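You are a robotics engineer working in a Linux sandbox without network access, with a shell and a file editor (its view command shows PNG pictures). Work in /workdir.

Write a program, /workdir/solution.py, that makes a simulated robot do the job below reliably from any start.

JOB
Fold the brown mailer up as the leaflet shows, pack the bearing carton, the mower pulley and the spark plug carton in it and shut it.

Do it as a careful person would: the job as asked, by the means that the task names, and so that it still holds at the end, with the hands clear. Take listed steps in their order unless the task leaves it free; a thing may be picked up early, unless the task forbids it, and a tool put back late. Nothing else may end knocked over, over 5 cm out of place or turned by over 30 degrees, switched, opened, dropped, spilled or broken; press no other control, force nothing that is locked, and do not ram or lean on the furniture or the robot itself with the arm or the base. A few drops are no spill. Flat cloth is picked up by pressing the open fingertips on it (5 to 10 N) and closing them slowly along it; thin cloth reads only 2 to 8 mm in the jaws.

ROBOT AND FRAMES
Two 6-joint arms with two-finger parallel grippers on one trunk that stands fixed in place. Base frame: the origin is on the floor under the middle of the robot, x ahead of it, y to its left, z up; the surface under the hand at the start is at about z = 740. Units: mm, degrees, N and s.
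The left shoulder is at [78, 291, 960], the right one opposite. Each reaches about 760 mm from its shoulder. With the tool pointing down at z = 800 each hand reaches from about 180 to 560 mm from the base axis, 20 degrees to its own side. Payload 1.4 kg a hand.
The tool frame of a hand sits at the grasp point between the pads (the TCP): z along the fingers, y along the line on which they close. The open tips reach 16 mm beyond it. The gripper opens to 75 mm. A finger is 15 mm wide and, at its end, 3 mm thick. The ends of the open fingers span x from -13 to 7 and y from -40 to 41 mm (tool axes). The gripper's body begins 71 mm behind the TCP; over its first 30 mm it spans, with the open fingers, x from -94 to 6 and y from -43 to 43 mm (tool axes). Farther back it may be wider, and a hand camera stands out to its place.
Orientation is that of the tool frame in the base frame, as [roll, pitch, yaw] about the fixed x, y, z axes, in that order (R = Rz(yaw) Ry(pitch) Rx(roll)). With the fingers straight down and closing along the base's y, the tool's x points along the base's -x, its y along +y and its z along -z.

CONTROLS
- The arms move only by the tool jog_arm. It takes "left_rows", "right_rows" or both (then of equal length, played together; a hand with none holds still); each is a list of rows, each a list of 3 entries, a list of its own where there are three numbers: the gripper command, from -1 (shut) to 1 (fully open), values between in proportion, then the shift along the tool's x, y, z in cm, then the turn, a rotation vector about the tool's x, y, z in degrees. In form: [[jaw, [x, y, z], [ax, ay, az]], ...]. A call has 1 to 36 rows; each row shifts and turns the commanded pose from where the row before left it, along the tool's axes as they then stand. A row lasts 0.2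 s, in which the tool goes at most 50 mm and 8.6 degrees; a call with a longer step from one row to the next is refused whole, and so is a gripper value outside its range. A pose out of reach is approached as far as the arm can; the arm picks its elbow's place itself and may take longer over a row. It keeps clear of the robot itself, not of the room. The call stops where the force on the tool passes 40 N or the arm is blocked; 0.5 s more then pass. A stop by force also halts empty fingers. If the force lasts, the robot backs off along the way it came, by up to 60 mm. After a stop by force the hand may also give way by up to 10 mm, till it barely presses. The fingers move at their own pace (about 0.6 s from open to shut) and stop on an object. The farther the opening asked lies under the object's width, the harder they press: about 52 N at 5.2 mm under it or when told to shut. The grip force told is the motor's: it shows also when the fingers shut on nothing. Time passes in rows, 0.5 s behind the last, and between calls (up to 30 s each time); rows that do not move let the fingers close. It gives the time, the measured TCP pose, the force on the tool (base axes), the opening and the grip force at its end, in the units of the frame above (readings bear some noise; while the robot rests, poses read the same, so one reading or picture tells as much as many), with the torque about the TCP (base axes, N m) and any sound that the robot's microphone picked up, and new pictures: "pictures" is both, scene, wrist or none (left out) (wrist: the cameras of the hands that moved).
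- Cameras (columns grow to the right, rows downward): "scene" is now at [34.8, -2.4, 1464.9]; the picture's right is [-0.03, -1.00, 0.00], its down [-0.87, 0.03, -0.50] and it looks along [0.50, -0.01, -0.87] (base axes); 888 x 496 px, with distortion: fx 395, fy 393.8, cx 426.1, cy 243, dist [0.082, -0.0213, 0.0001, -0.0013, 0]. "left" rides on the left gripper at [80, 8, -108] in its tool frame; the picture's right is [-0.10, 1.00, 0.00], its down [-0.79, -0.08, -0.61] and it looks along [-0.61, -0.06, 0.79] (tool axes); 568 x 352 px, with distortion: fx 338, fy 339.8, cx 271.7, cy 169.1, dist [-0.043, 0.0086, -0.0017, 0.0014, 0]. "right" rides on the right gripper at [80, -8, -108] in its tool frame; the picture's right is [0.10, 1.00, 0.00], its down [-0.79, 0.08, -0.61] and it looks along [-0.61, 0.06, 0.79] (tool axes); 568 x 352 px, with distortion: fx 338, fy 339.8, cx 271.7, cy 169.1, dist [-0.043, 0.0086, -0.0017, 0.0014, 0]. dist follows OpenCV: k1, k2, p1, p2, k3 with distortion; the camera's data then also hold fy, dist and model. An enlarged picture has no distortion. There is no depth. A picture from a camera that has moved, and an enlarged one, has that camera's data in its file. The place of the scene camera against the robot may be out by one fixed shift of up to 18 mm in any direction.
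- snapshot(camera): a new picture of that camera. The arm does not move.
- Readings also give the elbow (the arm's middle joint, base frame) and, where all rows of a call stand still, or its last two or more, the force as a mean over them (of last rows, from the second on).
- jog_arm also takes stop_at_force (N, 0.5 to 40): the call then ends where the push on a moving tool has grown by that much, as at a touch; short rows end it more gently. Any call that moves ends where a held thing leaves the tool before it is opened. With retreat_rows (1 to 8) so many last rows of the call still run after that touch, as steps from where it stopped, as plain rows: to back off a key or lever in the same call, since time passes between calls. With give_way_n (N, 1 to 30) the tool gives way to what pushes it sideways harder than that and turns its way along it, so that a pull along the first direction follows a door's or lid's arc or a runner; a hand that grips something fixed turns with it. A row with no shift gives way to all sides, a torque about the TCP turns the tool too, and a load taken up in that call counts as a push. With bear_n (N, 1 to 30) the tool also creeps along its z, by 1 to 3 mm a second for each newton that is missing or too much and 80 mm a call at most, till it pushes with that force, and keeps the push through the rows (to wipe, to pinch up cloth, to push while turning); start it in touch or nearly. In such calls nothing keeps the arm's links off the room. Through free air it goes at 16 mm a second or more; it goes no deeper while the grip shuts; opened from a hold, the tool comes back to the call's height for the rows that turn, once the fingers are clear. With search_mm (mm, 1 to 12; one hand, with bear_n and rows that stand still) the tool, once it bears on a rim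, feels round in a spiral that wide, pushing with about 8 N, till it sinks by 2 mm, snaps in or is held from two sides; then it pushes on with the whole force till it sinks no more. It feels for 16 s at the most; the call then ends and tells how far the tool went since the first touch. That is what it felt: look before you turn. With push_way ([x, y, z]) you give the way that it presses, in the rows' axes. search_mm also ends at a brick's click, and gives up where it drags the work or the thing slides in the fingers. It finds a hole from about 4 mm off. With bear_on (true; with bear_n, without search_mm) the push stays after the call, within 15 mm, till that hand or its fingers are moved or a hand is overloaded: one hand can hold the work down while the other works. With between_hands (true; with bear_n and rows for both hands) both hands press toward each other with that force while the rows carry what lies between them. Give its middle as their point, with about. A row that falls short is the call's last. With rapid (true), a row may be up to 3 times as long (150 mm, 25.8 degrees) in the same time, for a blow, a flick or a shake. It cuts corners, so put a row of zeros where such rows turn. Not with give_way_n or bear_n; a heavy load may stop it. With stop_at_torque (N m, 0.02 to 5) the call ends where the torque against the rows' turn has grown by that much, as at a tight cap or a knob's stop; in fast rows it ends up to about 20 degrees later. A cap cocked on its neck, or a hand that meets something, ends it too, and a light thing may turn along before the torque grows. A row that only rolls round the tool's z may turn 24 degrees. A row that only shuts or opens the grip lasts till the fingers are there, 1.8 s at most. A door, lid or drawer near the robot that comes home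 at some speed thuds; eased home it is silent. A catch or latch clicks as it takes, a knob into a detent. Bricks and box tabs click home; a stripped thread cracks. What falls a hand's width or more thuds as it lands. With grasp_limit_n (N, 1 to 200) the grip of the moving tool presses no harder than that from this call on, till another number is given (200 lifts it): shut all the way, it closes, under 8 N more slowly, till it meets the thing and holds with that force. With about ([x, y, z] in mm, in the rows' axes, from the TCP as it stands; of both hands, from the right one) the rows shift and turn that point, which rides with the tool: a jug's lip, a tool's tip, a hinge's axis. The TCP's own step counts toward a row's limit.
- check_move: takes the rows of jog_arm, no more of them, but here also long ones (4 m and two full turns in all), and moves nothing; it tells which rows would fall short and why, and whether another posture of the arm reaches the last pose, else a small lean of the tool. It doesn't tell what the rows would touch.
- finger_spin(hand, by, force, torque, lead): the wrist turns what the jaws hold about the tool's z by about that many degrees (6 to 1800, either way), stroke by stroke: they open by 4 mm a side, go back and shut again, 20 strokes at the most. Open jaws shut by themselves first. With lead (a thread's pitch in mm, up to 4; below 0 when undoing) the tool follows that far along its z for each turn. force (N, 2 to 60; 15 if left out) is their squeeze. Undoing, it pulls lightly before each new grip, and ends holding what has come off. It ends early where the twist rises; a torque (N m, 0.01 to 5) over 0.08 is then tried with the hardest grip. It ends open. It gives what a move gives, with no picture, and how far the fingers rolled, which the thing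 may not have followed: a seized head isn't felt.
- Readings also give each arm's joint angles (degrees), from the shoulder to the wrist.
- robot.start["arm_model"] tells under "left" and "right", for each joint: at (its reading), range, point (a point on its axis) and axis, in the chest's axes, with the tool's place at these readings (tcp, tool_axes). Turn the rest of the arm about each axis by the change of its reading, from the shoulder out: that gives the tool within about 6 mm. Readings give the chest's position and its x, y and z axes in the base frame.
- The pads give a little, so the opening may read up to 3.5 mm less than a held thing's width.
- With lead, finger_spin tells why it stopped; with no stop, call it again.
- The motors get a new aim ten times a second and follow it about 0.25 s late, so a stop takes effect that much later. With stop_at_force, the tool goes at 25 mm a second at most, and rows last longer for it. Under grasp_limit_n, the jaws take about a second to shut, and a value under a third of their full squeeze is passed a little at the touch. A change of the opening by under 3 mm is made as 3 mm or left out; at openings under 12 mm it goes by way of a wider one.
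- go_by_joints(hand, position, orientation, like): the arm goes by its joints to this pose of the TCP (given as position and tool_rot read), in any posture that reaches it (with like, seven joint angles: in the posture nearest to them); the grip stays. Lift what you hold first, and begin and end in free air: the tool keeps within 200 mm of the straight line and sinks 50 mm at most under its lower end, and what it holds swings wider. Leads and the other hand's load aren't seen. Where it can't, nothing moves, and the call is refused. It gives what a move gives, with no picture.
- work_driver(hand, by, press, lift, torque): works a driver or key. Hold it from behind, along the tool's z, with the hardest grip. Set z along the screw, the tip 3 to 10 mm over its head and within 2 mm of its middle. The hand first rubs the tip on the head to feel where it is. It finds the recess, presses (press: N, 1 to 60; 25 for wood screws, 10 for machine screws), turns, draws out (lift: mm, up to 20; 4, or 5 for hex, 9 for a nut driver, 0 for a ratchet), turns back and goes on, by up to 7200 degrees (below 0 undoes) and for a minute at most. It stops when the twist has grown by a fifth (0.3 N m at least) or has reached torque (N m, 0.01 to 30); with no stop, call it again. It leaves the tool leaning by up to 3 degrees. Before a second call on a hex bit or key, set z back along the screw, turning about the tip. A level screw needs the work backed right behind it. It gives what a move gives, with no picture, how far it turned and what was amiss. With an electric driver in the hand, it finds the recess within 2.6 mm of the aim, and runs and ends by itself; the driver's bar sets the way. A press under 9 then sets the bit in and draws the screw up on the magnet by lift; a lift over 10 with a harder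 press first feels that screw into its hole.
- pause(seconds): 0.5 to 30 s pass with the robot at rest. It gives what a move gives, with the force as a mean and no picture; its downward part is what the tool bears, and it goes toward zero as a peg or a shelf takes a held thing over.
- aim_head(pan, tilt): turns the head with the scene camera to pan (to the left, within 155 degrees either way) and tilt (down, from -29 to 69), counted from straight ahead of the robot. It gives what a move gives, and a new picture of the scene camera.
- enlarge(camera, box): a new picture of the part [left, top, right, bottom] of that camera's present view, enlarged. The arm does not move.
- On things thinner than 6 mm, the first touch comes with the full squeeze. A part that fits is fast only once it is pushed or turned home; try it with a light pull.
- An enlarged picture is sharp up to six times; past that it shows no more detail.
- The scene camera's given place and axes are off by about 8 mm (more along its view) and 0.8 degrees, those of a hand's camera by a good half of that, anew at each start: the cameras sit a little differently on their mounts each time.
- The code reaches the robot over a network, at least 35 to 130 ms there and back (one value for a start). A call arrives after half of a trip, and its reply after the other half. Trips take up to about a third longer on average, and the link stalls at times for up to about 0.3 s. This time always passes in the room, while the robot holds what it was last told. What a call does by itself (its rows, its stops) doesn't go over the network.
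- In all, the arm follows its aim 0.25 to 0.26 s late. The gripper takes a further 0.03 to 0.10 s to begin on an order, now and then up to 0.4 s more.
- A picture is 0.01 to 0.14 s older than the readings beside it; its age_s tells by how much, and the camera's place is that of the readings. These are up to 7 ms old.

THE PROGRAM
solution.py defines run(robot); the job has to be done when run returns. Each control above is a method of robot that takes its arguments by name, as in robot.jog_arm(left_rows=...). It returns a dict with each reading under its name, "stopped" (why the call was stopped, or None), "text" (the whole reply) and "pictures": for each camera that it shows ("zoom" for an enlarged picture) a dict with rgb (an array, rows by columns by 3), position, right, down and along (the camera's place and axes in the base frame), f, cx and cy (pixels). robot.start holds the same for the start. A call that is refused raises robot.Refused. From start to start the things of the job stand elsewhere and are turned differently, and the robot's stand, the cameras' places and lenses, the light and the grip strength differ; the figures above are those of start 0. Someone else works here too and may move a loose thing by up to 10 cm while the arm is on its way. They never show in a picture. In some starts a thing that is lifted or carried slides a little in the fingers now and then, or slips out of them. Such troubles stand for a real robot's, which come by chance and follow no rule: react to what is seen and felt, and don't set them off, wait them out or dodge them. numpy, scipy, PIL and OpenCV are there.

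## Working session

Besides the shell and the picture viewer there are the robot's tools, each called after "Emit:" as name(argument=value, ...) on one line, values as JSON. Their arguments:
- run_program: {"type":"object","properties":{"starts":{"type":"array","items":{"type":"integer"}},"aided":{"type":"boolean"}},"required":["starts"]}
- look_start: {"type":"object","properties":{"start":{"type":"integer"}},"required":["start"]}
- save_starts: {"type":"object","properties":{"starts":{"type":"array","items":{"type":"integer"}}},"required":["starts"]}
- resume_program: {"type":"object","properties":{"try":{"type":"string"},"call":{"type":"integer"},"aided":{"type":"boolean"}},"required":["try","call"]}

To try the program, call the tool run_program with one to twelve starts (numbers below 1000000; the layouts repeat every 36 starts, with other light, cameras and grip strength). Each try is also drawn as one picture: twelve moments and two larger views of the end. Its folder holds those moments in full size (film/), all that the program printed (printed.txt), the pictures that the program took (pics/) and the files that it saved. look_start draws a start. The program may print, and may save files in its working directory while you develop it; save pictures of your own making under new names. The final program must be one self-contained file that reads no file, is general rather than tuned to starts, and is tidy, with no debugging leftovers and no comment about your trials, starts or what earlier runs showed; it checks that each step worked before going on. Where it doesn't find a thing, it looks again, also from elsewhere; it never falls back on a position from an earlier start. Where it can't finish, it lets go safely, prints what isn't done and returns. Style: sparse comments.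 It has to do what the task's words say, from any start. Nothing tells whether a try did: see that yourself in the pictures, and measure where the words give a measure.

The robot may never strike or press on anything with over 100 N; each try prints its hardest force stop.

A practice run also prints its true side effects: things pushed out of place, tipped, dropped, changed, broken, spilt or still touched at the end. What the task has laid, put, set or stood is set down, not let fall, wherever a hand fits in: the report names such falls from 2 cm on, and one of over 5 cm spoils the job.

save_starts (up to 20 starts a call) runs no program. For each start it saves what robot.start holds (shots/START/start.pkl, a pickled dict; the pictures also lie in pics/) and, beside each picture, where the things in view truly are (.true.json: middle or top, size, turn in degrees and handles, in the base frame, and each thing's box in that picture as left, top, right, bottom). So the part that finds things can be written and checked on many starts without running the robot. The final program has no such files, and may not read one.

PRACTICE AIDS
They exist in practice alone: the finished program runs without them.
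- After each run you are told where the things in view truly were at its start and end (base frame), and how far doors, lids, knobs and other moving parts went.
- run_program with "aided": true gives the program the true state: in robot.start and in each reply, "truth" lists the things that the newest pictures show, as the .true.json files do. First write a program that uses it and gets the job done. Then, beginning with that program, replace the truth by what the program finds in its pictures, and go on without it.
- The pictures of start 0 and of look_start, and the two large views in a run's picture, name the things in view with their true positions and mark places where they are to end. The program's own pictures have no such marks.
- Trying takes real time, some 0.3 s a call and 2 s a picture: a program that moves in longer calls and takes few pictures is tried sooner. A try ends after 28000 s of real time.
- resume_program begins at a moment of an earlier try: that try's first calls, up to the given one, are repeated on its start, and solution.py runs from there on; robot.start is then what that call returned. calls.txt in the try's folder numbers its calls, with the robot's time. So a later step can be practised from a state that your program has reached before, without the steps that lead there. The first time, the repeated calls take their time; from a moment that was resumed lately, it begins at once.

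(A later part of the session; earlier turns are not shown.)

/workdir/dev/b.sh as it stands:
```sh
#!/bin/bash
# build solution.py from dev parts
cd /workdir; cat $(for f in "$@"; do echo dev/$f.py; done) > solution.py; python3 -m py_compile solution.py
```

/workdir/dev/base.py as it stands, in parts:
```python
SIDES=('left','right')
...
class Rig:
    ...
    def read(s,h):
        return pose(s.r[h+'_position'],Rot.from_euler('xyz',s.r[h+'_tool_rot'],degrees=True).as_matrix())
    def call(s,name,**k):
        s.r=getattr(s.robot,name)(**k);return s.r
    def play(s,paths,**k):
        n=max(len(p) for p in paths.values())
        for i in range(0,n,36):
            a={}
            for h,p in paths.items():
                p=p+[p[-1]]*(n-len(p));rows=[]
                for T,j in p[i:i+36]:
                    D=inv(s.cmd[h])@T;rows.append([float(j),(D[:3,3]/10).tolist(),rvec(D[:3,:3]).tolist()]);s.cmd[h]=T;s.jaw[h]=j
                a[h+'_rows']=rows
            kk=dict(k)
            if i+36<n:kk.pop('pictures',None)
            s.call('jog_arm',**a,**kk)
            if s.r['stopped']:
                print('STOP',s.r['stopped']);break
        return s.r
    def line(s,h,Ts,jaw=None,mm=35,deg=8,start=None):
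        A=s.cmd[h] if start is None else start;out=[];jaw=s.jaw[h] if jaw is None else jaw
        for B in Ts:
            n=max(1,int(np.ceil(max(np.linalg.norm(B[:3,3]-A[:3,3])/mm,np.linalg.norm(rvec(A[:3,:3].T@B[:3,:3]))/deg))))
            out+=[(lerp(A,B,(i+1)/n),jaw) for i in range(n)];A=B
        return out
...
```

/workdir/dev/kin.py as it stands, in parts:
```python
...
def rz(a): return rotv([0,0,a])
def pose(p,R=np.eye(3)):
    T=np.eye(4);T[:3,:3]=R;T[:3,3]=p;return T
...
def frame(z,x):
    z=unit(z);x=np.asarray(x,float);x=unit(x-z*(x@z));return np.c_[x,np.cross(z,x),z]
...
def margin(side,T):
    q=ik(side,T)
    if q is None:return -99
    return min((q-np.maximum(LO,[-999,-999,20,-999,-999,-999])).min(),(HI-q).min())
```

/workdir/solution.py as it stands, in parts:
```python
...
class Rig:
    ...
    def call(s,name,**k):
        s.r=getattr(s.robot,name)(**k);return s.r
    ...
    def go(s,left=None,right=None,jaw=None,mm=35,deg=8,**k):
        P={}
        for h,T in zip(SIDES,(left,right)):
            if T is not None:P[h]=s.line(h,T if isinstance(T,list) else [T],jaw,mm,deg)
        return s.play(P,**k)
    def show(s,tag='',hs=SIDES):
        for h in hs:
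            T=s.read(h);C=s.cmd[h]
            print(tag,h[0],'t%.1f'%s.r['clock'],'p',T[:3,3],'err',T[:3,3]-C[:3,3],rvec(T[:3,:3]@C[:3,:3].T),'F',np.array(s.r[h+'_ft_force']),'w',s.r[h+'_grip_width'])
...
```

Emit:
run_program(starts=[0], aided=true)

```text
start 0: the program ran to its end; ended at 21 s after 26 calls; force stops 0; side effects: none; picture: runs/004_start0/film.png
truly, at the start (base frame, mm): brown mailer middle [388.0, -12.0, 741.0], turned -94.0 degrees; bearing carton middle [376.0, 309.0, 748.0], turned 115.0 degrees; brown mailer inside top [392.0, -12.0, 743.0], turned -94.0 degrees; mower pulley middle [463.0, -324.0, 748.0], turned 122.0 degrees; spark plug carton middle [600.0, 239.0, 749.0], turned 174.0 degrees; brown mailer right front ear middle [280.0, -140.0, 741.0], turned to -0.0 degrees (shut 90.0, open 0.0); brown mailer right outer wall middle [378.0, -154.0, 741.0], turned to 0.0 degrees (shut 90.0, open 0.0); brown mailer right wall top middle [375.0, -190.0, 741.0], turned to 0.0 degrees (shut 90.0, open 0.0); brown mailer left front ear middle [298.0, 129.0, 741.0], turned to -0.0 degrees (shut 90.0, open 0.0); brown mailer right inner wall middle [373.0, -227.0, 741.0], turned to 0.0 degrees (shut 90.0, open 0.0); brown mailer front wall middle [288.0, -5.0, 741.0], turned to 0.0 degrees (shut 90.0, open 0.0); brown mailer left outer wall middle [397.0, 130.0, 741.0], turned to 0.0 degrees (shut 90.0, open 0.0); brown mailer left wall top middle [400.0, 166.0, 741.0], turned to 0.0 degrees (shut 90.0, open 0.0); brown mailer left inner wall middle [403.0, 203.0, 741.0], turned to 0.0 degrees (shut 90.0, open 0.0); brown mailer right back ear middle [477.0, -154.0, 741.0], turned to 0.0 degrees (shut 90.0, open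 0.0); brown mailer back wall middle [487.0, -19.0, 741.0], turned to -0.0 degrees (shut 90.0, open 0.0)
truly, at the end (base frame, mm): brown mailer middle [388.0, -12.0, 741.0], turned -94.0 degrees; bearing carton middle [376.0, 309.0, 748.0], turned 115.0 degrees; brown mailer inside top [392.0, -12.0, 743.0], turned -94.0 degrees; spark plug carton middle [600.0, 239.0, 749.0], turned 174.0 degrees; brown mailer front wall middle [288.0, -5.0, 741.0], turned to 0.0 degrees (shut 90.0, open 0.0); brown mailer left inner wall middle [403.0, 203.0, 741.0], turned to 0.0 degrees (shut 90.0, open 0.0); brown mailer left front ear middle [298.0, 129.0, 741.0], turned to -0.0 degrees (shut 90.0, open 0.0); brown mailer left wall top middle [400.0, 166.0, 741.0], turned to 0.0 degrees (shut 90.0, open 0.0); brown mailer right front ear middle [280.0, -140.0, 741.0], turned to -0.0 degrees (shut 90.0, open 0.0); brown mailer left outer wall middle [397.0, 130.0, 741.0], turned to 0.0 degrees (shut 90.0, open 0.0); brown mailer right outer wall middle [378.0, -154.0, 741.0], turned to 0.0 degrees (shut 90.0, open 0.0); brown mailer back wall middle [487.0, -19.0, 741.0], turned to -0.0 degrees (shut 90.0, open 0.0); brown mailer right wall top middle [375.0, -190.0, 741.0], turned to 0.0 degrees (shut 90.0, open 0.0); brown mailer left back ear middle [495.0, 116.0, 741.0], turned to 0.0 degrees (shut 90.0, open 0.0); brown mailer right inner wall middle [373.0, -227.0, 741.0], turned to 0.0 degrees (shut 90.0, open 0.0); brown mailer right back ear middle [477.0, -154.0, 741.0], turned to 0.0 degrees (shut 90.0, open 0.0)
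truly, parts that move: brown mailer right front ear turns from 90 (shut) to 0 (open) degrees: -0 at the start, -0 to -0 on the way, -0 at the end; brown mailer right outer wall turns from 90 (shut) to 0 (open) degrees: 0 at the start, 0 to 0 on the way, 0 at the end; brown mailer right wall top turns from 90 (shut) to 0 (open) degrees: 0 at the start, 0 to 0 on the way, 0 at the end; brown mailer left front ear turns from 90 (shut) to 0 (open) degrees: -0 at the start, -0 to -0 on the way, -0 at the end; brown mailer right inner wall turns from 90 (shut) to 0 (open) degrees: 0 at the start, 0 to 0 on the way, 0 at the end; brown mailer front wall turns from 90 (shut) to 0 (open) degrees: 0 at the start, 0 to 0 on the way, 0 at the end; brown mailer left outer wall turns from 90 (shut) to 0 (open) degrees: 0 at the start, 0 to 0 on the way, 0 at the end; brown mailer left wall top turns from 90 (shut) to 0 (open) degrees: 0 at the start, 0 to 0 on the way, 0 at the end
away l t2.2 p [297.4 401.  950.5] err [-2.6  1.   0.5] [0.3 0.3 0.1] F [-2.4 -1.4 -1.8] w 75.0
away r t2.2 p [ 298.5 -400.6  949.4] err [-1.5 -0.6 -0.6] [-0.4  0.4 -0.2] F [-2.9  0.1 -1.3] w 75.0
still l t3.1 p [297.5 400.9 950.6] err [-2.5  0.9  0.6] [0.3 0.3 0.1] F [-1.1 -0.9 -0.9] w 75.0
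still r t3.1 p [ 298.7 -400.5  949.5] err [-1.3 -0.5 -0.5] [-0.4  0.3 -0.2] F [-0.7 -0.1 -0.3] w 75.0
still l t3.9 p [297.5 400.9 950.6] err [-2.5  0.9  0.6] [0.3 0.3 0.1] F [-1.1 -0.3 -0.3] w 75.0
still r t3.9 p [ 298.7 -400.5  949.5] err [-1.3 -0.5 -0.5] [-0.4  0.3 -0.2] F [-0.8  0.3 -0.5] w 75.0
[0, 0, -100] r t5.0 p [ 299.9 -401.7  854. ] err [-0.1 -1.7  4. ] [-0.5 -0.1 -0.2] F [1.  0.4 1.5] w 75.0
[0, 0, 5] r t5.8 p [ 298.1 -401.2  854.2] err [-1.9 -1.2 -0.8] [-0.3  0.5 -0.2] F [-1.   1.3 -1.3] w 75.0
[0, 0, 5] r t6.5 p [ 298.5 -401.   857.6] err [-1.5 -1.  -2.4] [-0.3  0.6 -0.2] F [ 0.9  0.6 -1.1] w 75.0
[0, 0, 5] r t7.3 p [ 298.3 -400.8  863.1] err [-1.7 -0.8 -1.9] [-0.3  0.5 -0.2] F [-0.3 -0.2 -1.5] w 75.0
[0, 0, -5] r t8.0 p [ 300.6 -401.9  862.2] err [ 0.6 -1.9  2.2] [-0.5  0.1 -0.1] F [-0.3 -0.5  1.1] w 75.0
[0, 0, -5] r t8.8 p [ 300.5 -401.5  858.3] err [ 0.5 -1.5  3.3] [-0.5  0.1 -0.1] F [1.1 0.1 1.6] w 75.0
[5, 0, 0] r t9.5 p [ 303.4 -402.2  855.4] err [-1.6 -2.2  0.4] [-0.4  0.4 -0.1] F [-4.6  1.2 -0.9] w 75.0
[5, 0, 0] r t10.3 p [ 309.8 -402.4  855.9] err [-0.2 -2.4  0.9] [-0.5  0.  -0.1] F [ 1.4 -0.7  0.5] w 75.0
[-5, 0, 0] r t11.0 p [ 304.6 -401.5  854.1] err [-0.4 -1.5 -0.9] [-0.3  0.6 -0.2] F [ 1.3 -0.1  0.5] w 75.0
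[-5, 0, 0] r t11.8 p [ 299.6 -400.1  854.7] err [-0.4 -0.1 -0.3] [-0.3  0.7 -0.2] F [ 0.6  0.  -0.1] w 75.0
[0, 5, 0] r t12.5 p [ 299.8 -397.2  854.5] err [-0.2 -2.2 -0.5] [-0.3  0.6 -0.1] F [ 1.2  0.1 -0.2] w 75.0
[0, 5, 0] r t13.3 p [ 299.8 -391.3  854.9] err [-0.2 -1.3 -0.1] [-0.3  0.7  0. ] F [ 3.7 -1.8 -0.7] w 75.0
[0, -5, 0] r t14.0 p [ 299.  -395.   854.6] err [-1.   0.  -0.4] [-0.3  0.6 -0.1] F [-1.6  0.5 -0.4] w 75.0
[0, -5, 0] r t14.8 p [ 297.5 -400.1  854.6] err [-2.5 -0.1 -0.4] [-0.3  0.5 -0.2] F [-1.   0.7 -0.5] w 75.0
a [ 33.1  10.2 149.4 -69.7  33.1 150. ]
b [ 33.1  10.2 149.4 -69.7  33.1 150. ]
c [  41.2   -4.   158.8  -64.8   41.2 -120. ]
d [ 31.4   0.3 140.8 -51.1  31.4  60. ]
d r t18.3 p [ 276.    20.8 1048.3] err [ 1.5  0.3 -0.8] [-0.2 -0.1 -0.2] F [ 0.6  0.4 -0.4] w 0.0
e [ 38.7 -14.1 148.6 -44.5  38.7 -30. ]
e r t21.0 p [ 275.4   21.  1049.7] err [0.9 0.5 0.6] [ 0.   0.1 -0.1] F [-0.1  0.9 -0.6] w 0.0
```

```bash
cd /workdir; cat > dev/mont.py <<'E'
#!/usr/bin/env python3
# usage: mont.py cols width files...  -> pics/m.png
import sys,os
from PIL import Image,ImageDraw
c=int(sys.argv[1]);W=int(sys.argv[2]);fs=sys.argv[3:]
ims=[Image.open(f).convert('RGB') for f in fs]
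ims=[i.resize((W,int(i.height*W/i.width)),Image.LANCZOS) for i in ims]
rows=[ims[i:i+c] for i in range(0,len(ims),c)];H=[max(i.height for i in r) for r in rows]
M=Image.new('RGB',(W*c,sum(H)));d=ImageDraw.Draw(M);k=0
for a,r in enumerate(rows):
    for b,i in enumerate(r):
        M.paste(i,(b*W,sum(H[:a])));d.text((b*W+3,sum(H[:a])+2),os.path.basename(fs[k])[:-4],fill=(0,255,255));k+=1
M.save('/workdir/pics/m.png')
E
chmod +x dev/mont.py; ls runs/004_start0/pics/*.png | xargs -n1 basename | tr '\n' ' '; dev/mont.py 2 850 $(ls runs/004_start0/pics/*zoom.png) $(ls runs/004_start0/pics/*right.png | tail -1)
```

```text
000_left.png 000_right.png 000_scene.png 001_scene.png 002_zoom.png 003_zoom.png 004_zoom.png 024_right.png 026_zoom.png 028_right.png 029_zoom.png 
```

View /workdir/pics/m.png

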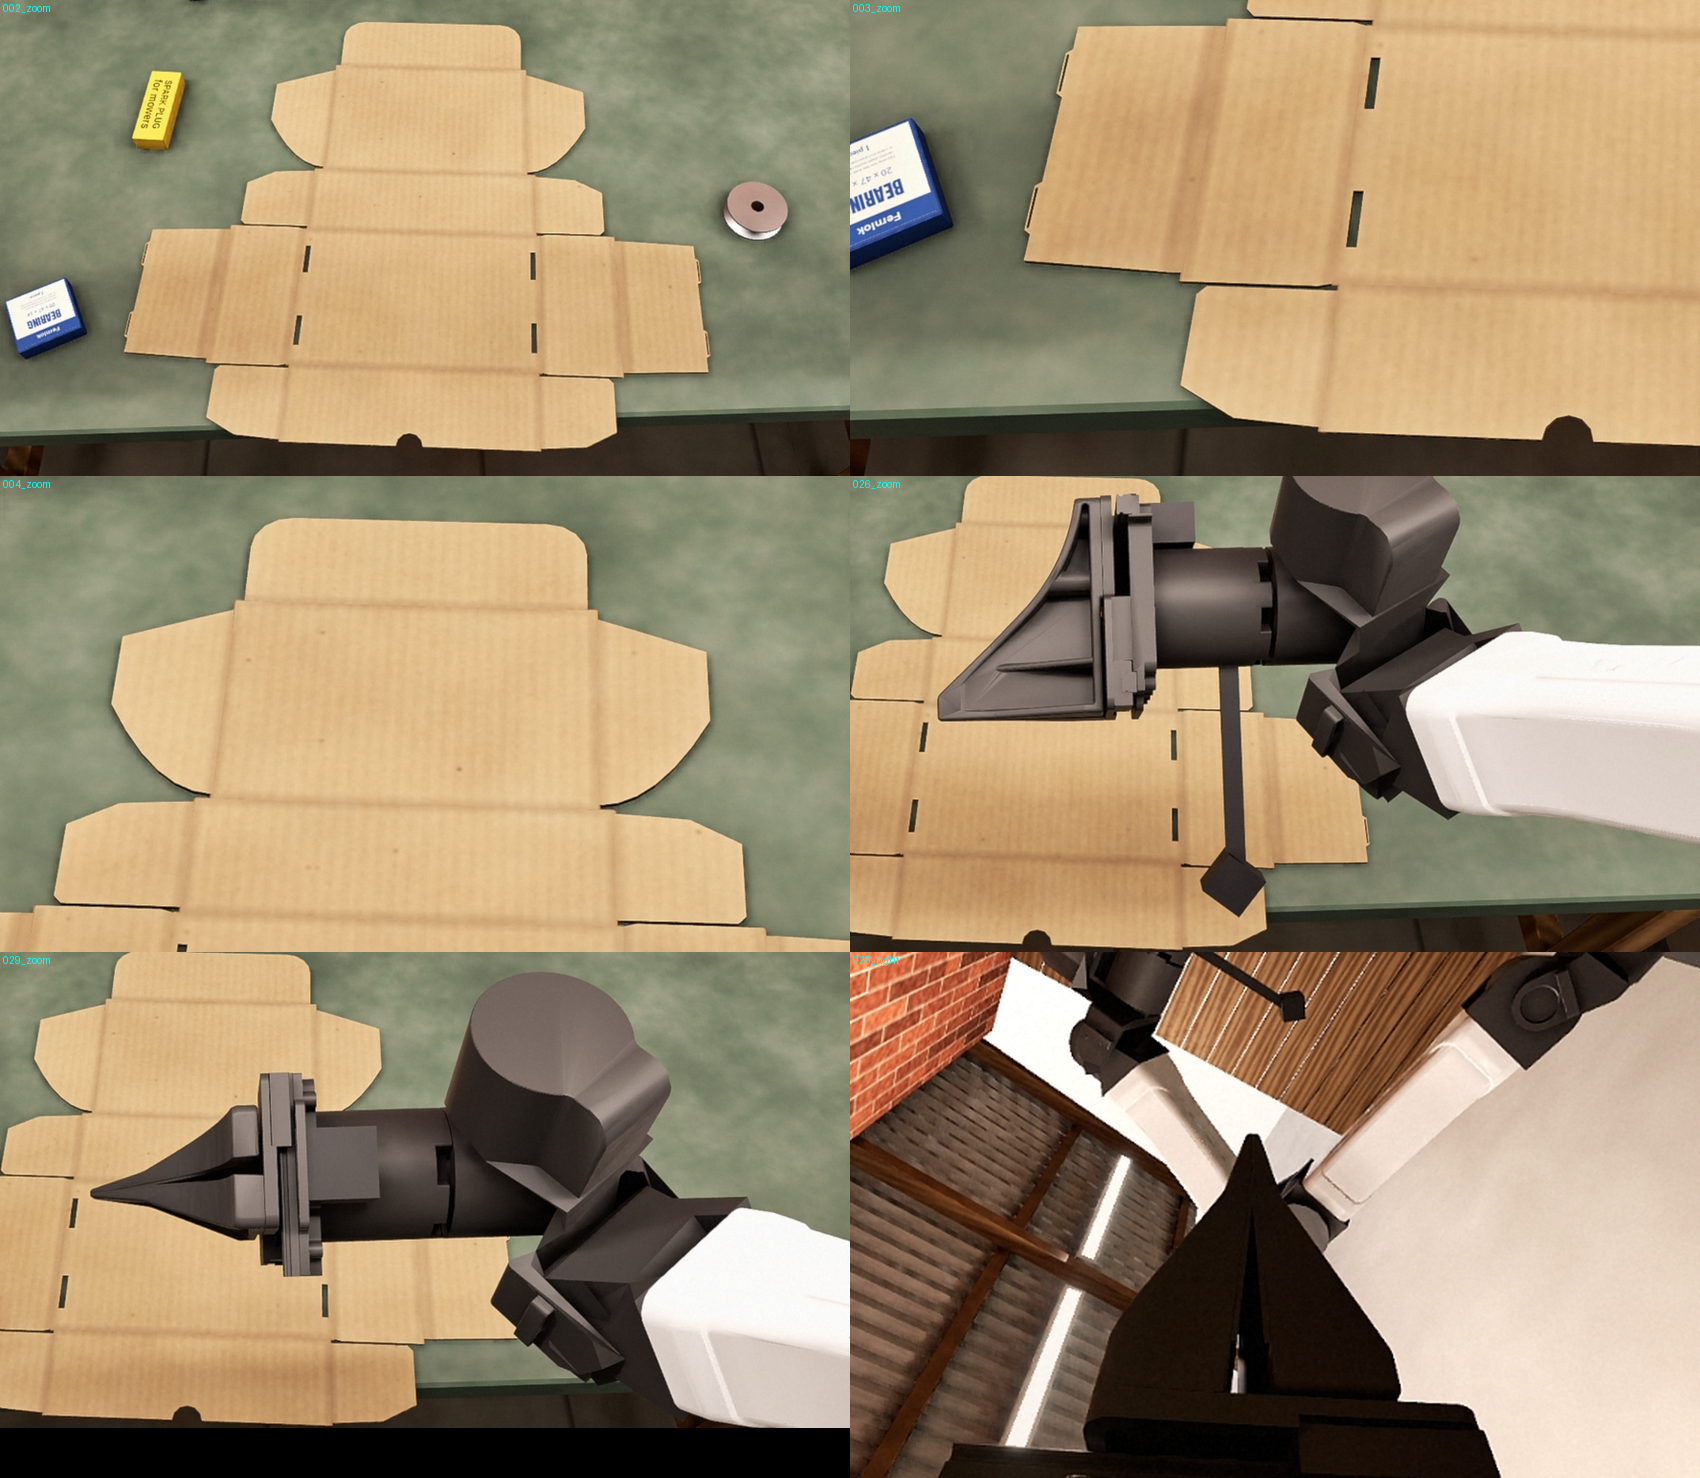

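```bash
cd /workdir; cat runs/004_start0/pics/002_zoom.json; echo; cat > dev/t_rect.py <<'E'
import sys;sys.path.insert(0,'dev')
from kin import *
import json,cv2
def load(f):
    d=json.load(open(f+'.json'));d['rgb']=cv2.imread(f+'.png');return d
def proj(d,P):
    Q=(P-np.array(d['position']))@np.array([d['right'],d['down'],d['along']]).T
    return np.stack([d['cx']+d['f']*Q[...,0]/Q[...,2],d['cy']+d.get('fy',d['f'])*Q[...,1]/Q[...,2]],-1)
def rect(d,T,x0,x1,y0,y1,s,step=20):
    X,Y=np.meshgrid(np.arange(x0,x1,1/s),np.arange(y1,y0,-1/s));P=np.stack([X,Y,0*X],-1)@T[:3,:3].T+T[:3,3]
    m=proj(d,P).astype(np.float32);im=cv2.remap(d['rgb'],m[...,0],m[...,1],cv2.INTER_CUBIC)
    if step:
      o=im.copy()
      for x in range(int(np.ceil(x0/step))*step,x1,step):
        cv2.line(o,(int((x-x0)*s),0),(int((x-x0)*s),9999),(255,255,0),1);cv2.putText(im,str(x),(int((x-x0)*s)+2,12),0,.4,(0,0,255));cv2.putText(o,str(x),(int((x-x0)*s)+2,12),0,.4,(0,0,255))
      for y in range(int(np.ceil(y0/step))*step,y1,step):
        cv2.line(o,(0,int((y1-y)*s)),(9999,int((y1-y)*s)),(255,255,0),1);cv2.putText(im,str(y),(2,int((y1-y)*s)-2),0,.4,(0,0,255));cv2.putText(o,str(y),(2,int((y1-y)*s)-2),0,.4,(0,0,255))
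      im=cv2.addWeighted(im,.6,o,.4,0)
    return im
if __name__=='__main__':
    D='runs/004_start0/pics/'
    Td=pose([276,20.8,1048.3],np.eye(3));st=json.load(open(D+'000_scene.json'));al=np.array(st['along'])
    Rd=frame([0,1,0],-np.cross(al,[0,1,0]));Re=frame([0,1,0],al)
    a=rect(load(D+'026_zoom'),pose([276,20.8,1048.3],np.c_[-Rd[:,2],-Rd[:,0],np.cross(Rd[:,2],Rd[:,0])]),-30,230,-110,120,3)
    b=rect(load(D+'029_zoom'),pose([275.4,21,1049.7],np.c_[-Re[:,2],Re[:,1],np.cross(-Re[:,2],Re[:,1])]),-30,230,-110,120,3)
    cv2.imwrite('pics/m.png',np.hstack([a,b]))
    # mailer outline
    d=load(D+'002_zoom');T=pose([388,-12,743],rz(-94))
    im=rect(d,T,-280,280,-160,350,3,0);hsv=cv2.cvtColor(im,cv2.COLOR_BGR2HSV).astype(int)
    m=((im[...,2].astype(int)-im[...,1])>12)&(im[...,2]>130)
    cs,h=cv2.findContours(m.astype(np.uint8),cv2.RETR_CCOMP,cv2.CHAIN_APPROX_NONE)
    k=np.argmax([cv2.contourArea(c) for c in cs])
    f=lambda c:np.round(np.c_[c[:,0,0]/3-280,350-c[:,0,1]/3],1).tolist()
    print(f(cv2.approxPolyDP(cs[k],2.5,True)))
    for c,hh in zip(cs,h[0]):
        if hh[3]==k and cv2.contourArea(c)>300:print('hole',f(cv2.approxPolyDP(c,4,True)))
E
python3 dev/t_rect.py
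```

```text
{"position": [34.8, -2.4, 1464.9], "right": [-0.0296, -0.9996, 0.0], "down": [-0.8659, 0.0257, -0.4995], "along": [0.4993, -0.0148, -0.8663], "f": 939.7, "cx": 457.5, "cy": 244.4, "age_s": 0.023}
[[61.3, 322.3], [52.7, 324.0], [-81.3, 323.3], [-95.0, 322.0], [-105.7, 315.0], [-109.7, 308.3], [-111.3, 300.3], [-111.7, 262.7], [-116.7, 260.7], [-118.0, 254.7], [-171.0, 235.7], [-174.3, 232.3], [-174.0, 187.7], [-167.0, 175.3], [-154.3, 157.3], [-144.7, 147.0], [-134.3, 139.3], [-125.7, 135.3], [-117.0, 134.0], [-116.3, 132.3], [-122.7, 132.0], [-125.3, 129.0], [-163.0, 126.0], [-185.0, 114.0], [-187.0, 111.0], [-187.0, 71.0], [-183.0, 67.0], [-125.3, 67.0], [-124.0, 65.3], [-125.0, 64.0], [-137.7, 65.3], [-192.7, 65.3], [-195.7, 64.3], [-196.3, 61.3], [-266.7, 57.3], [-267.7, 55.7], [-267.7, 45.7], [-270.7, 40.7], [-270.7, 21.3], [-267.3, 17.3], [-267.3, -25.3], [-270.7, -28.7], [-270.7, -49.7], [-267.3, -53.0], [-267.0, -65.3], [-196.3, -68.0], [-195.0, -72.3], [-135.3, -72.3], [-128.0, -70.7], [-124.7, -71.7], [-124.7, -74.0], [-183.0, -74.0], [-187.3, -78.3], [-187.0, -119.7], [-162.0, -133.7], [-125.3, -136.3], [-124.0, -138.3], [-28.7, -138.0], [-27.0, -132.7], [-22.3, -128.0], [-16.7, -127.0], [-12.3, -128.3], [-8.0, -132.7], [-6.0, -138.0], [89.3, -138.0], [90.7, -135.7], [126.3, -133.3], [151.0, -120.7], [152.7, -117.7], [152.7, -79.7], [152.0, -76.3], [149.0, -73.3], [90.3, -73.3], [90.0, -71.0], [93.3, -70.0], [105.0, -71.7], [161.0, -71.7], [162.0, -67.0], [233.3, -63.3], [233.7, -51.0], [236.7, -48.3], [236.7, -26.7], [233.3, -23.7], [233.3, 20.0], [236.3, 23.0], [235.7, 30.7], [236.7, 33.7], [235.7, 36.7], [236.7, 39.3], [236.0, 45.0], [233.3, 47.3], [233.3, 58.0], [232.3, 59.3], [220.7, 60.7], [162.0, 62.3], [160.7, 66.3], [89.3, 65.3], [90.3, 67.7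], [147.3, 67.7], [152.0, 72.3], [152.3, 112.7], [151.3, 114.7], [126.7, 128.0], [95.0, 129.7], [90.0, 130.7], [88.7, 132.7], [83.0, 132.3], [81.3, 133.3], [82.0, 135.0], [90.7, 136.3], [99.3, 140.3], [109.0, 147.7], [121.3, 161.3], [131.7, 176.3], [139.3, 190.7], [139.3, 232.3], [138.3, 235.7], [134.3, 238.0], [84.0, 255.0], [82.0, 256.7], [81.0, 262.3], [76.7, 263.3], [76.0, 265.0], [76.0, 302.3], [75.0, 307.7], [69.7, 317.0]]
hole [[-122.0, -24.7], [-118.0, -26.0], [-118.7, -52.7], [-123.0, -52.0]]
hole [[84.0, -24.0], [88.0, -24.7], [87.0, -52.3], [83.0, -50.3]]
hole [[-122.3, 45.7], [-118.3, 45.3], [-118.0, 19.0], [-120.3, 18.0], [-123.0, 19.7]]
hole [[87.0, 47.0], [88.0, 20.3], [83.7, 18.7], [83.3, 46.3]]
```

View /workdir/pics/m.png

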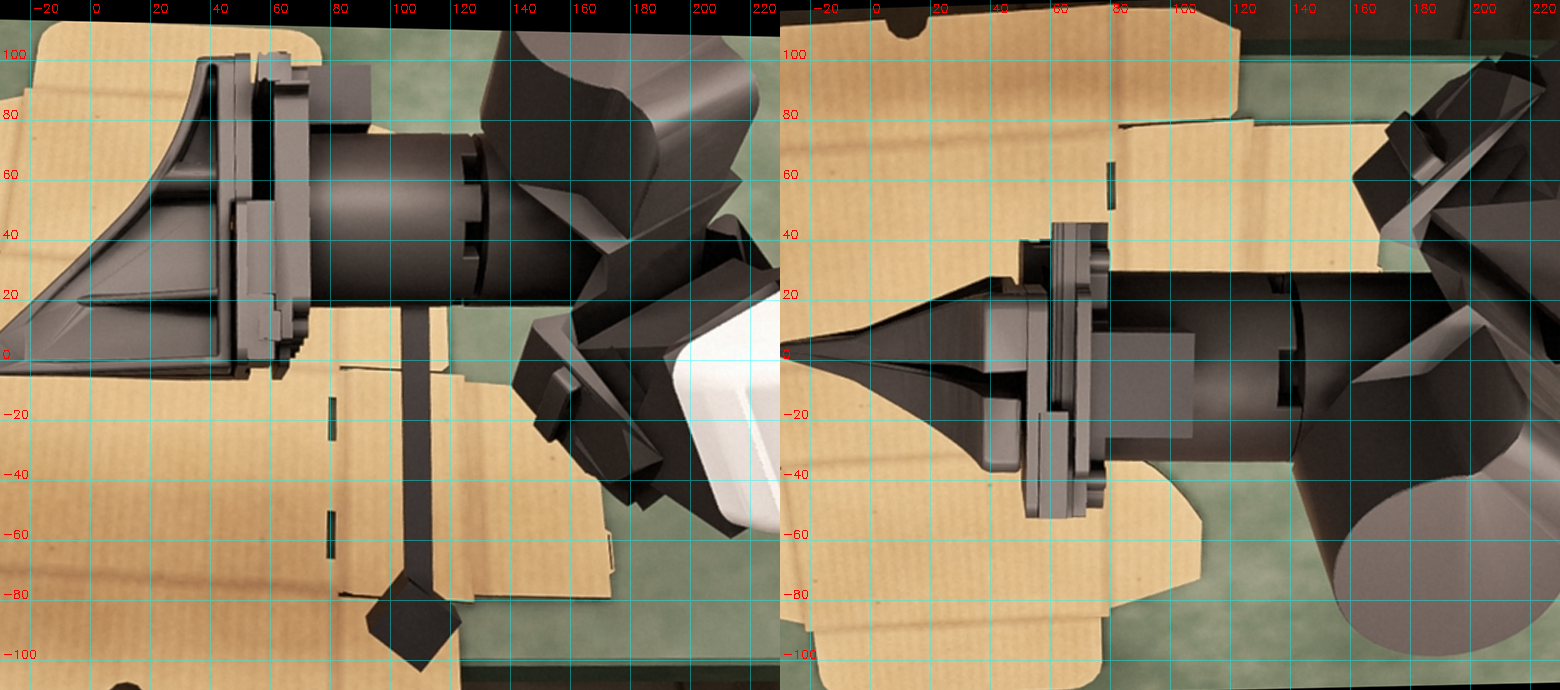

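```bash
cd /workdir
cat > dev/x.py <<'E'
TIP=np.array([2,0,16.])
def sind(a):return np.sin(np.radians(a))
def cosd(a):return np.cos(np.radians(a))
def truth(g):
    return {t['name'].replace('brown mailer ',''):t for t in g.r.get('truth',[])}
def report(g,tag,shot=True):
    if shot:g.call('snapshot',camera='scene')
    T=truth(g);m=T.get('brown mailer')
    ab=lambda n:''.join(w[0] for w in n.split())
    print(tag,m and (m['centre'],m['yaw'],m['tilt']),' '.join('%s=%d'%(ab(n),t['now']) for n,t in sorted(T.items()) if 'now' in t and abs(t['now'])>0.5))
def mframe(g):
    m=truth(g)['brown mailer'];return pose([*m['centre'][:2],740],rz(m['yaw']))
def tool(M,p,z,x):
    R=frame(z,x);return M@pose(np.array(p,float)-R@TIP,R)
E
cat > dev/e2.py <<'E'
def run(robot):
    g=Rig(robot);M=mframe(g)
    L=lambda p:tool(M,p,[sind(35),0,-cosd(35)],[-1,0,0])
    R=lambda p,t=30:tool(M,p,[0,sind(t),-cosd(t)],[1,0,0])
    g.go(L([-80,40,60]),R([70,-150,60]),jaw=-1);g.show('above')
    for w in (20,10,5,0,-5,-10):
        g.go(left=L([-80,40,w]));g.show('L%d'%w,['left'])
    g.go(right=R([70,-150,-3]),pictures='both');g.show('R',['right'])
    for v in (-142,-136,-130):
        g.go(right=R([70,v,-3]));g.show('R%d'%v,['right'])
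    report(g,'edge')
    for tgt in (45,90,120,150):
        g.go(right=[R([70,-66.5-60*cosd(a),60*sind(a)-3],30) for a in range(5,tgt+1,5)])
        g.show('fold',['right']);report(g,'at %d'%tgt)
        g.go(right=[R([70,-66.5-(60+0.0*(tgt-a))*cosd(a),60*sind(a)-3],30) for a in range(tgt,-1,-10)]+[R([70,-145,-3])])
        report(g,'released')
        g.call('pause',seconds=5);report(g,'5 s later')
E
dev/b.sh kin base x e2
```

```text
(no output)
```

Emit:
run_program(starts=[0], aided=true)

```text
start 0: the program ran to its end; ended at 64 s after 36 calls; force stops 0; side effects: none; picture: runs/005_start0/film.png
truly, at the start (base frame, mm): brown mailer middle [388.0, -12.0, 741.0], turned -94.0 degrees; bearing carton middle [376.0, 309.0, 748.0], turned 115.0 degrees; brown mailer inside top [392.0, -12.0, 743.0], turned -94.0 degrees; mower pulley middle [463.0, -324.0, 748.0], turned 122.0 degrees; spark plug carton middle [600.0, 239.0, 749.0], turned 174.0 degrees; brown mailer right front ear middle [280.0, -140.0, 741.0], turned to -0.0 degrees (shut 90.0, open 0.0); brown mailer right outer wall middle [378.0, -154.0, 741.0], turned to 0.0 degrees (shut 90.0, open 0.0); brown mailer right wall top middle [375.0, -190.0, 741.0], turned to 0.0 degrees (shut 90.0, open 0.0); brown mailer left front ear middle [298.0, 129.0, 741.0], turned to -0.0 degrees (shut 90.0, open 0.0); brown mailer right inner wall middle [373.0, -227.0, 741.0], turned to 0.0 degrees (shut 90.0, open 0.0); brown mailer front wall middle [288.0, -5.0, 741.0], turned to 0.0 degrees (shut 90.0, open 0.0); brown mailer left outer wall middle [397.0, 130.0, 741.0], turned to 0.0 degrees (shut 90.0, open 0.0); brown mailer left wall top middle [400.0, 166.0, 741.0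], turned to 0.0 degrees (shut 90.0, open 0.0); brown mailer left inner wall middle [403.0, 203.0, 741.0], turned to 0.0 degrees (shut 90.0, open 0.0); brown mailer right back ear middle [477.0, -154.0, 741.0], turned to 0.0 degrees (shut 90.0, open 0.0); brown mailer back wall middle [487.0, -19.0, 741.0], turned to -0.0 degrees (shut 90.0, open 0.0)
truly, at the end (base frame, mm): brown mailer middle [388.0, -12.0, 741.0], turned -94.0 degrees; bearing carton middle [376.0, 309.0, 748.0], turned 115.0 degrees; brown mailer inside top [392.0, -12.0, 743.0], turned -94.0 degrees; spark plug carton middle [600.0, 239.0, 749.0], turned 174.0 degrees; brown mailer left outer wall middle [397.0, 130.0, 741.0], turned to 0.0 degrees (shut 90.0, open 0.0); brown mailer right front ear middle [280.0, -140.0, 741.0], turned to -0.0 degrees (shut 90.0, open 0.0); brown mailer left wall top middle [400.0, 166.0, 741.0], turned to 0.0 degrees (shut 90.0, open 0.0); brown mailer left back ear middle [495.0, 116.0, 741.0], turned to 0.0 degrees (shut 90.0, open 0.0); brown mailer front wall middle [288.0, -5.0, 741.0], turned to 0.0 degrees (shut 90.0, open 0.0); brown mailer left inner wall middle [403.0, 203.0, 741.0], turned to 0.0 degrees (shut 90.0, open 0.0); brown mailer left front ear middle [298.0, 129.0, 741.0], turned to -0.0 degrees (shut 90.0, open 0.0); brown mailer back wall middle [487.0, -19.0, 741.0], turned to -0.0 degrees (shut 90.0, open 0.0); brown mailer right outer wall middle [378.0, -154.0, 741.0], turned to 0.0 degrees (shut 90.0, open 0.0); brown mailer right wall top middle [375.0, -190.0, 741.0], turned to 0.0 degrees (shut 90.0, open 0.0); brown mailer left lid wing middle [595.0, 96.0, 741.0], turned to 0.0 degrees (shut 90.0, open 0.0); brown mailer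 right inner wall middle [373.0, -227.0, 741.0], turned to 0.0 degrees (shut 90.0, open 0.0)
truly, parts that move: brown mailer right front ear turns from 90 (shut) to 0 (open) degrees: -0 at the start, -0 to -0 on the way, -0 at the end; brown mailer right outer wall turns from 90 (shut) to 0 (open) degrees: 0 at the start, 0 to 0 on the way, 0 at the end; brown mailer right wall top turns from 90 (shut) to 0 (open) degrees: 0 at the start, 0 to 0 on the way, 0 at the end; brown mailer left front ear turns from 90 (shut) to 0 (open) degrees: -0 at the start, -0 to -0 on the way, -0 at the end; brown mailer right inner wall turns from 90 (shut) to 0 (open) degrees: 0 at the start, 0 to 0 on the way, 0 at the end; brown mailer front wall turns from 90 (shut) to 0 (open) degrees: 0 at the start, 0 to 0 on the way, 0 at the end; brown mailer left outer wall turns from 90 (shut) to 0 (open) degrees: 0 at the start, 0 to 0 on the way, 0 at the end; brown mailer left wall top turns from 90 (shut) to 0 (open) degrees: 0 at the start, 0 to 0 on the way, 0 at the end
above l t2.8 p [411.5  86.1 839.7] err [-22.5  13.6  25.4] [ 4.5  4.2 14.2] F [-4.3  1.  -0.7] w 0.0
above r t2.8 p [239.8 -78.3 840.2] err [14.2 -9.5 26.3] [  4.7   4.3 -15. ] F [0.2 0.6 0.6] w 0.0
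L20 l t3.7 p [411.2  86.3 801.7] err [-22.8  13.8  27.4] [ 4.2  3.8 14.3] F [-0.7  0.8  2.3] w 0.0
L10 l t4.5 p [409.8  87.6 790.9] err [-24.2  15.1  26.6] [ 4.3  4.  14.4] F [-0.2 -0.6  1.3] w 0.0
L5 l t5.2 p [409.8  87.7 786.9] err [-24.2  15.2  27.6] [ 4.3  3.9 14.3] F [ 1.1 -0.6  0.2] w 0.0
L0 l t6.0 p [410.3  88.  782.2] err [-23.7  15.5  27.9] [ 4.3  3.9 14.3] F [0.  0.2 0.5] w 0.0
L-5 l t6.7 p [409.6  88.7 776.6] err [-24.4  16.2  27.3] [ 4.3  3.9 14.3] F [-0.1  0.   1.2] w 0.0
L-10 l t7.5 p [408.7  89.  771.9] err [-25.3  16.5  27.6] [ 4.3  3.9 14.3] F [ 0.2 -1.1  2.1] w 0.0
R r t8.4 p [237.3 -72.6 776.9] err [11.7 -3.8 26. ] [  4.7   4.4 -14.9] F [ 0.9  3.  -0.4] w 0.0
R-142 r t9.2 p [243.6 -74.8 776.6] err [10.  -5.4 25.7] [  4.6   4.2 -14.8] F [-1.   1.4  1.2] w 0.0
R-136 r t9.9 p [249.3 -77.6 776.2] err [ 9.7 -7.8 25.3] [  4.5   4.1 -14.9] F [ 0.6  4.4 -0.9] w 0.0
R-130 r t10.7 p [255.5 -80.5 776.3] err [  9.9 -10.3  25.4] [  4.3   4.  -14.9] F [-0.4 -0.2 -0.7] w 0.0
edge ([388.0, -12.0, 741.0], -94.0, 0) 
fold r t13.1 p [277.5 -92.7 812.4] err [ 10.9 -21.   19.1] [  3.9   3.9 -14.9] F [-0.5 -0.6 -1.8] w 0.0
at 45 ([388.0, -12.0, 741.0], -94.0, 0) 
released ([388.0, -12.0, 741.0], -94.0, 0) 
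5 s later ([388.0, -12.0, 741.0], -94.0, 0) 
fold r t24.7 p [ 317.2 -108.3  829.4] err [  8.3 -33.7  18.5] [  3.9   4.  -15. ] F [-0.7 -0.4  0.3] w 0.0
at 90 ([388.0, -12.0, 741.0], -94.0, 0) 
released ([388.0, -12.0, 741.0], -94.0, 0) 
5 s later ([388.0, -12.0, 741.0], -94.0, 0) 
fold r t38.5 p [ 345.1 -115.9  819.8] err [  6.2 -39.2  17. ] [  4.   4. -15.] F [-1.4 -1.1  1.4] w 0.0
at 120 ([388.0, -12.0, 741.0], -94.0, 0) 
released ([388.0, -12.0, 741.0], -94.0, 0) 
5 s later ([388.0, -12.0, 741.0], -94.0, 0) 
fold r t54.1 p [ 364.5 -121.8  795.8] err [  3.7 -43.5  14.9] [  4.   4. -15.] F [-2.1 -0.6  1.5] w 0.0
at 150 ([388.0, -12.0, 741.0], -94.0, 0) 
released ([388.0, -12.0, 741.0], -94.0, 0) 
5 s later ([388.0, -12.0, 741.0], -94.0, 0)
```

```bash
cd /workdir; python3 - <<'E'
s=open('dev/base.py').read()
s=s.replace("s.r=getattr(s.robot,name)(**k);return s.r","""s.r=getattr(s.robot,name)(**k)
        x=[l for l in s.r['text'].split('\\n') if l and not l.startswith(('left_','right_','clock','chest','head pan')) and 'cx and cy' not in l]
        if x:print('   >>',' | '.join(x))
        return s.r""")
open('dev/base.py','w').write(s)
E
cat > dev/e2.py <<'E'
def run(robot):
    g=Rig(robot);M=mframe(g)
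    L=lambda p:tool(M,p,[sind(35),0,-cosd(35)],[-1,0,0])
    R=lambda p,t=30:tool(M,p,[0,sind(t),-cosd(t)],[1,0,0])
    print(len(g.line('left',[L([-80,40,60])])),len(g.line('right',[R([70,-150,60])])))
    print([int(margin('left',T)) for T,j in g.line('left',[L([-80,40,60])])],[int(margin('right',T)) for T,j in g.line('right',[R([70,-150,60])])])
    g.go(L([-80,40,60]),R([70,-150,60]),jaw=-1,pictures='scene');g.show('above');print(g.r['text'],g.r.keys())
    for h in SIDES:g.cmd[h]=g.read(h)
    g.go(L([-80,40,60]),R([70,-150,60]),jaw=-1,pictures='scene');g.show('above')
E
dev/b.sh kin base x e2; cat runs/005_start0/calls.txt | head -5
```

```text
1 2.8 s jog_arm
2 3.7 s jog_arm
3 4.5 s jog_arm
4 5.2 s jog_arm
5 6.0 s jog_arm
```

Emit:
run_program(starts=[0], aided=true)

```text
start 0: the program ran to its end; ended at 4 s after 2 calls; force stops 0; side effects: none; picture: runs/006_start0/film.png
truly, at the start (base frame, mm): brown mailer middle [388.0, -12.0, 741.0], turned -94.0 degrees; bearing carton middle [376.0, 309.0, 748.0], turned 115.0 degrees; brown mailer inside top [392.0, -12.0, 743.0], turned -94.0 degrees; mower pulley middle [463.0, -324.0, 748.0], turned 122.0 degrees; spark plug carton middle [600.0, 239.0, 749.0], turned 174.0 degrees; brown mailer right front ear middle [280.0, -140.0, 741.0], turned to -0.0 degrees (shut 90.0, open 0.0); brown mailer right outer wall middle [378.0, -154.0, 741.0], turned to 0.0 degrees (shut 90.0, open 0.0); brown mailer right wall top middle [375.0, -190.0, 741.0], turned to 0.0 degrees (shut 90.0, open 0.0); brown mailer left front ear middle [298.0, 129.0, 741.0], turned to -0.0 degrees (shut 90.0, open 0.0); brown mailer right inner wall middle [373.0, -227.0, 741.0], turned to 0.0 degrees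 (shut 90.0, open 0.0); brown mailer front wall middle [288.0, -5.0, 741.0], turned to 0.0 degrees (shut 90.0, open 0.0); brown mailer left outer wall middle [397.0, 130.0, 741.0], turned to 0.0 degrees (shut 90.0, open 0.0); brown mailer left wall top middle [400.0, 166.0, 741.0], turned to 0.0 degrees (shut 90.0, open 0.0); brown mailer left inner wall middle [403.0, 203.0, 741.0], turned to 0.0 degrees (shut 90.0, open 0.0); brown mailer right back ear middle [477.0, -154.0, 741.0], turned to 0.0 degrees (shut 90.0, open 0.0); brown mailer back wall middle [487.0, -19.0, 741.0], turned to -0.0 degrees (shut 90.0, open 0.0)
truly, at the end (base frame, mm): brown mailer middle [388.0, -12.0, 741.0], turned -94.0 degrees; bearing carton middle [376.0, 309.0, 748.0], turned 115.0 degrees; brown mailer inside top [392.0, -12.0, 743.0], turned -94.0 degrees; mower pulley middle [463.0, -324.0, 748.0], turned 122.0 degrees; spark plug carton middle [600.0, 239.0, 749.0], turned 174.0 degrees; brown mailer left outer wall middle [397.0, 130.0, 741.0], turned to 0.0 degrees (shut 90.0, open 0.0); brown mailer left back ear middle [495.0, 116.0, 741.0], turned to 0.0 degrees (shut 90.0, open 0.0); brown mailer right front ear middle [280.0, -140.0, 741.0], turned to -0.0 degrees (shut 90.0, open 0.0); brown mailer left wall top middle [400.0, 166.0, 741.0], turned to 0.0 degrees (shut 90.0, open 0.0); brown mailer front wall middle [288.0, -5.0, 741.0], turned to 0.0 degrees (shut 90.0, open 0.0); brown mailer back wall middle [487.0, -19.0, 741.0], turned to -0.0 degrees (shut 90.0, open 0.0); brown mailer left inner wall middle [403.0, 203.0, 741.0], turned to 0.0 degrees (shut 90.0, open 0.0); brown mailer left front ear middle [298.0, 129.0, 741.0], turned to -0.0 degrees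 (shut 90.0, open 0.0); brown mailer left lid wing middle [595.0, 96.0, 741.0], turned to 0.0 degrees (shut 90.0, open 0.0); brown mailer right outer wall middle [378.0, -154.0, 741.0], turned to 0.0 degrees (shut 90.0, open 0.0); brown mailer right wall top middle [375.0, -190.0, 741.0], turned to 0.0 degrees (shut 90.0, open 0.0)
truly, parts that move: brown mailer right front ear turns from 90 (shut) to 0 (open) degrees: -0 at the start, -0 to -0 on the way, -0 at the end; brown mailer right outer wall turns from 90 (shut) to 0 (open) degrees: 0 at the start, 0 to 0 on the way, 0 at the end; brown mailer right wall top turns from 90 (shut) to 0 (open) degrees: 0 at the start, 0 to 0 on the way, 0 at the end; brown mailer left front ear turns from 90 (shut) to 0 (open) degrees: -0 at the start, -0 to -0 on the way, -0 at the end; brown mailer right inner wall turns from 90 (shut) to 0 (open) degrees: 0 at the start, 0 to 0 on the way, 0 at the end; brown mailer front wall turns from 90 (shut) to 0 (open) degrees: 0 at the start, 0 to 0 on the way, 0 at the end; brown mailer left outer wall turns from 90 (shut) to 0 (open) degrees: 0 at the start, 0 to 0 on the way, 0 at the end; brown mailer left wall top turns from 90 (shut) to 0 (open) degrees: 0 at the start, 0 to 0 on the way, 0 at the end
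ight hand out of reach, approached as far as the arm can: row 11 (row 11: the arm would meet the robot's body; short by 15.0 mm and 8.0 degrees) | left joints allow a turn about the tool's z of: [60.0, -170.0] | right joints allow a turn about the tool's z of: [130.0, -40.0]
above l t2.9 p [413.   85.1 840.2] err [-21.   12.6  25.9] [ 4.4  3.8 14.1] F [ 4.5 -2.1 -1. ] w 0.0
above r t2.9 p [240.  -79.  839.8] err [ 14.4 -10.2  25.9] [  4.4   4.2 -14.9] F [-0.4 -4.   0.7] w 0.0
clock: 2.9
left_position: [413.0, 85.1, 840.2]
left_tool_rot: [-175.9, 30.3, 102.3]
left_ft_force: [4.5, -2.1, -1.0]
left_torque: [0.02, 0.15, 0.03]
left_grip_width: 0.0
left_finger_force: 37.1
left_joint angles: [25.3, 28.9, 0.0, 101.9, 33.1, 63.8, -49.8]
left_elbow: [193.0, 237.1, 1191.1]
right_position: [240.0, -79.0, 839.8]
right_tool_rot: [-155.0, 3.5, -109.1]
right_ft_force: [-0.4, -4.0, 0.7]
right_torque: [-0.01, 0.04, 0.05]
right_grip_width: 0.0
right_finger_force: 37.1
right_joint angles: [65.7, 15.7, 0.0, 123.9, 34.5, 114.6, -5.7]
right_elbow: [98.2, -216.9, 1214.1]
right hand out of reach, approached as far as the arm can: row 11 (row 11: the arm would meet the robot's body; short by 15.0 mm and 8.0 degrees)
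left joints allow a turn about the tool's z of: [60.0, -170.0]
right joints allow a turn about the tool's z of: [130.0, -40.0]
chest position: [-0.0, -0.2, 960.0]
chest axes: [[1.0, 0.0, 0.0], [0.0, 1.0, 0.0], [0.0, 0.0, 1.0]]
head pan, tilt: [-1.7, 60.0] dict_keys(['stopped', 'text', 'clock', 'left_position', 'left_tool_rot', 'left_ft_force', 'left_torque', 'left_grip_width', 'left_finger_force', 'left_joint angles', 'left_elbow', 'right_position', 'right_tool_rot', 'right_ft_force', 'right_torque', 'right_grip_width', 'right_finger_force', 'right_joint angles', 'right_elbow', 'right hand out of reach, approached as far as the arm can', "left joints allow a turn about the tool's z of", "right joints allow a turn about the tool's z of", 'chest position', 'chest axes', 'head pan, tilt', 'truth', 'pictures'])
   >> right hand out of reach, approached as far as the arm can: row 3 (row 3: the arm would meet the robot's body; short by 5.0 mm and 3.0 degrees) | left joints allow a turn about the tool's z of: [50.0, -190.0] | right joints allow a turn about the tool's z of: [140.0, 0.0]
above l t4.0 p [433.7  71.8 814.3] err [-0.3 -0.7  0. ] [-0.  -0.2  0.1] F [-2.3  1.   0.4] w 0.0
above r t4.0 p [228.1 -70.5 817.5] err [ 2.5 -1.7  3.6] [ 1.   1.  -2.6] F [0.1 2.6 0.3] w 0.0
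```

```bash
cd /workdir
python3 - <<'E'
s=open('dev/base.py').read()
s=s.replace("and 'cx and cy' not in l]","and 'cx and cy' not in l and 'joints allow' not in l]")
s=s.replace("""            if s.r['stopped']:
                print('STOP',s.r['stopped']);break""","""            if s.r['stopped'] or 'out of reach' in s.r['text']:
                print('STOP',s.r['stopped'])
                for h in paths:s.cmd[h]=s.read(h)
                break""")
open('dev/base.py','w').write(s)
E
cat > dev/e2.py <<'E'
def run(robot):
    g=Rig(robot);M=mframe(g)
    L=lambda p:tool(M,p,[sind(25),0,-cosd(25)],[-1,0,0])
    R=lambda p,t=15:tool(M,p,[-.2,sind(t),-cosd(t)],[1,0,0])
    g.go(L([-80,45,60]),R([80,-150,60]),jaw=-1);g.show('above')
    for w in (10,5,0,-5,-10):
        g.go(left=L([-80,45,w]));g.show('L%d'%w,['left'])
    g.go(right=R([80,-150,-5]),pictures='both');g.show('R',['right'])
    for v in (-140,-134,-128):
        g.go(right=R([80,v,-5]));g.show('R%d'%v,['right'])
    report(g,'edge')
    for tgt in (45,90,120,150):
        g.go(right=[R([80,-66.5-58*cosd(a),58*sind(a)-5]) for a in range(5,tgt+1,5)])
        g.show('fold',['right']);report(g,'at %d'%tgt)
        g.go(right=[R([80,-66.5-58*cosd(a),58*sind(a)-5]) for a in range(tgt,-1,-10)]+[R([80,-145,-5])])
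        report(g,'released')
        g.call('pause',seconds=5);report(g,'5 s later')
E
dev/b.sh kin base x e2
```

```text
(no output)
```

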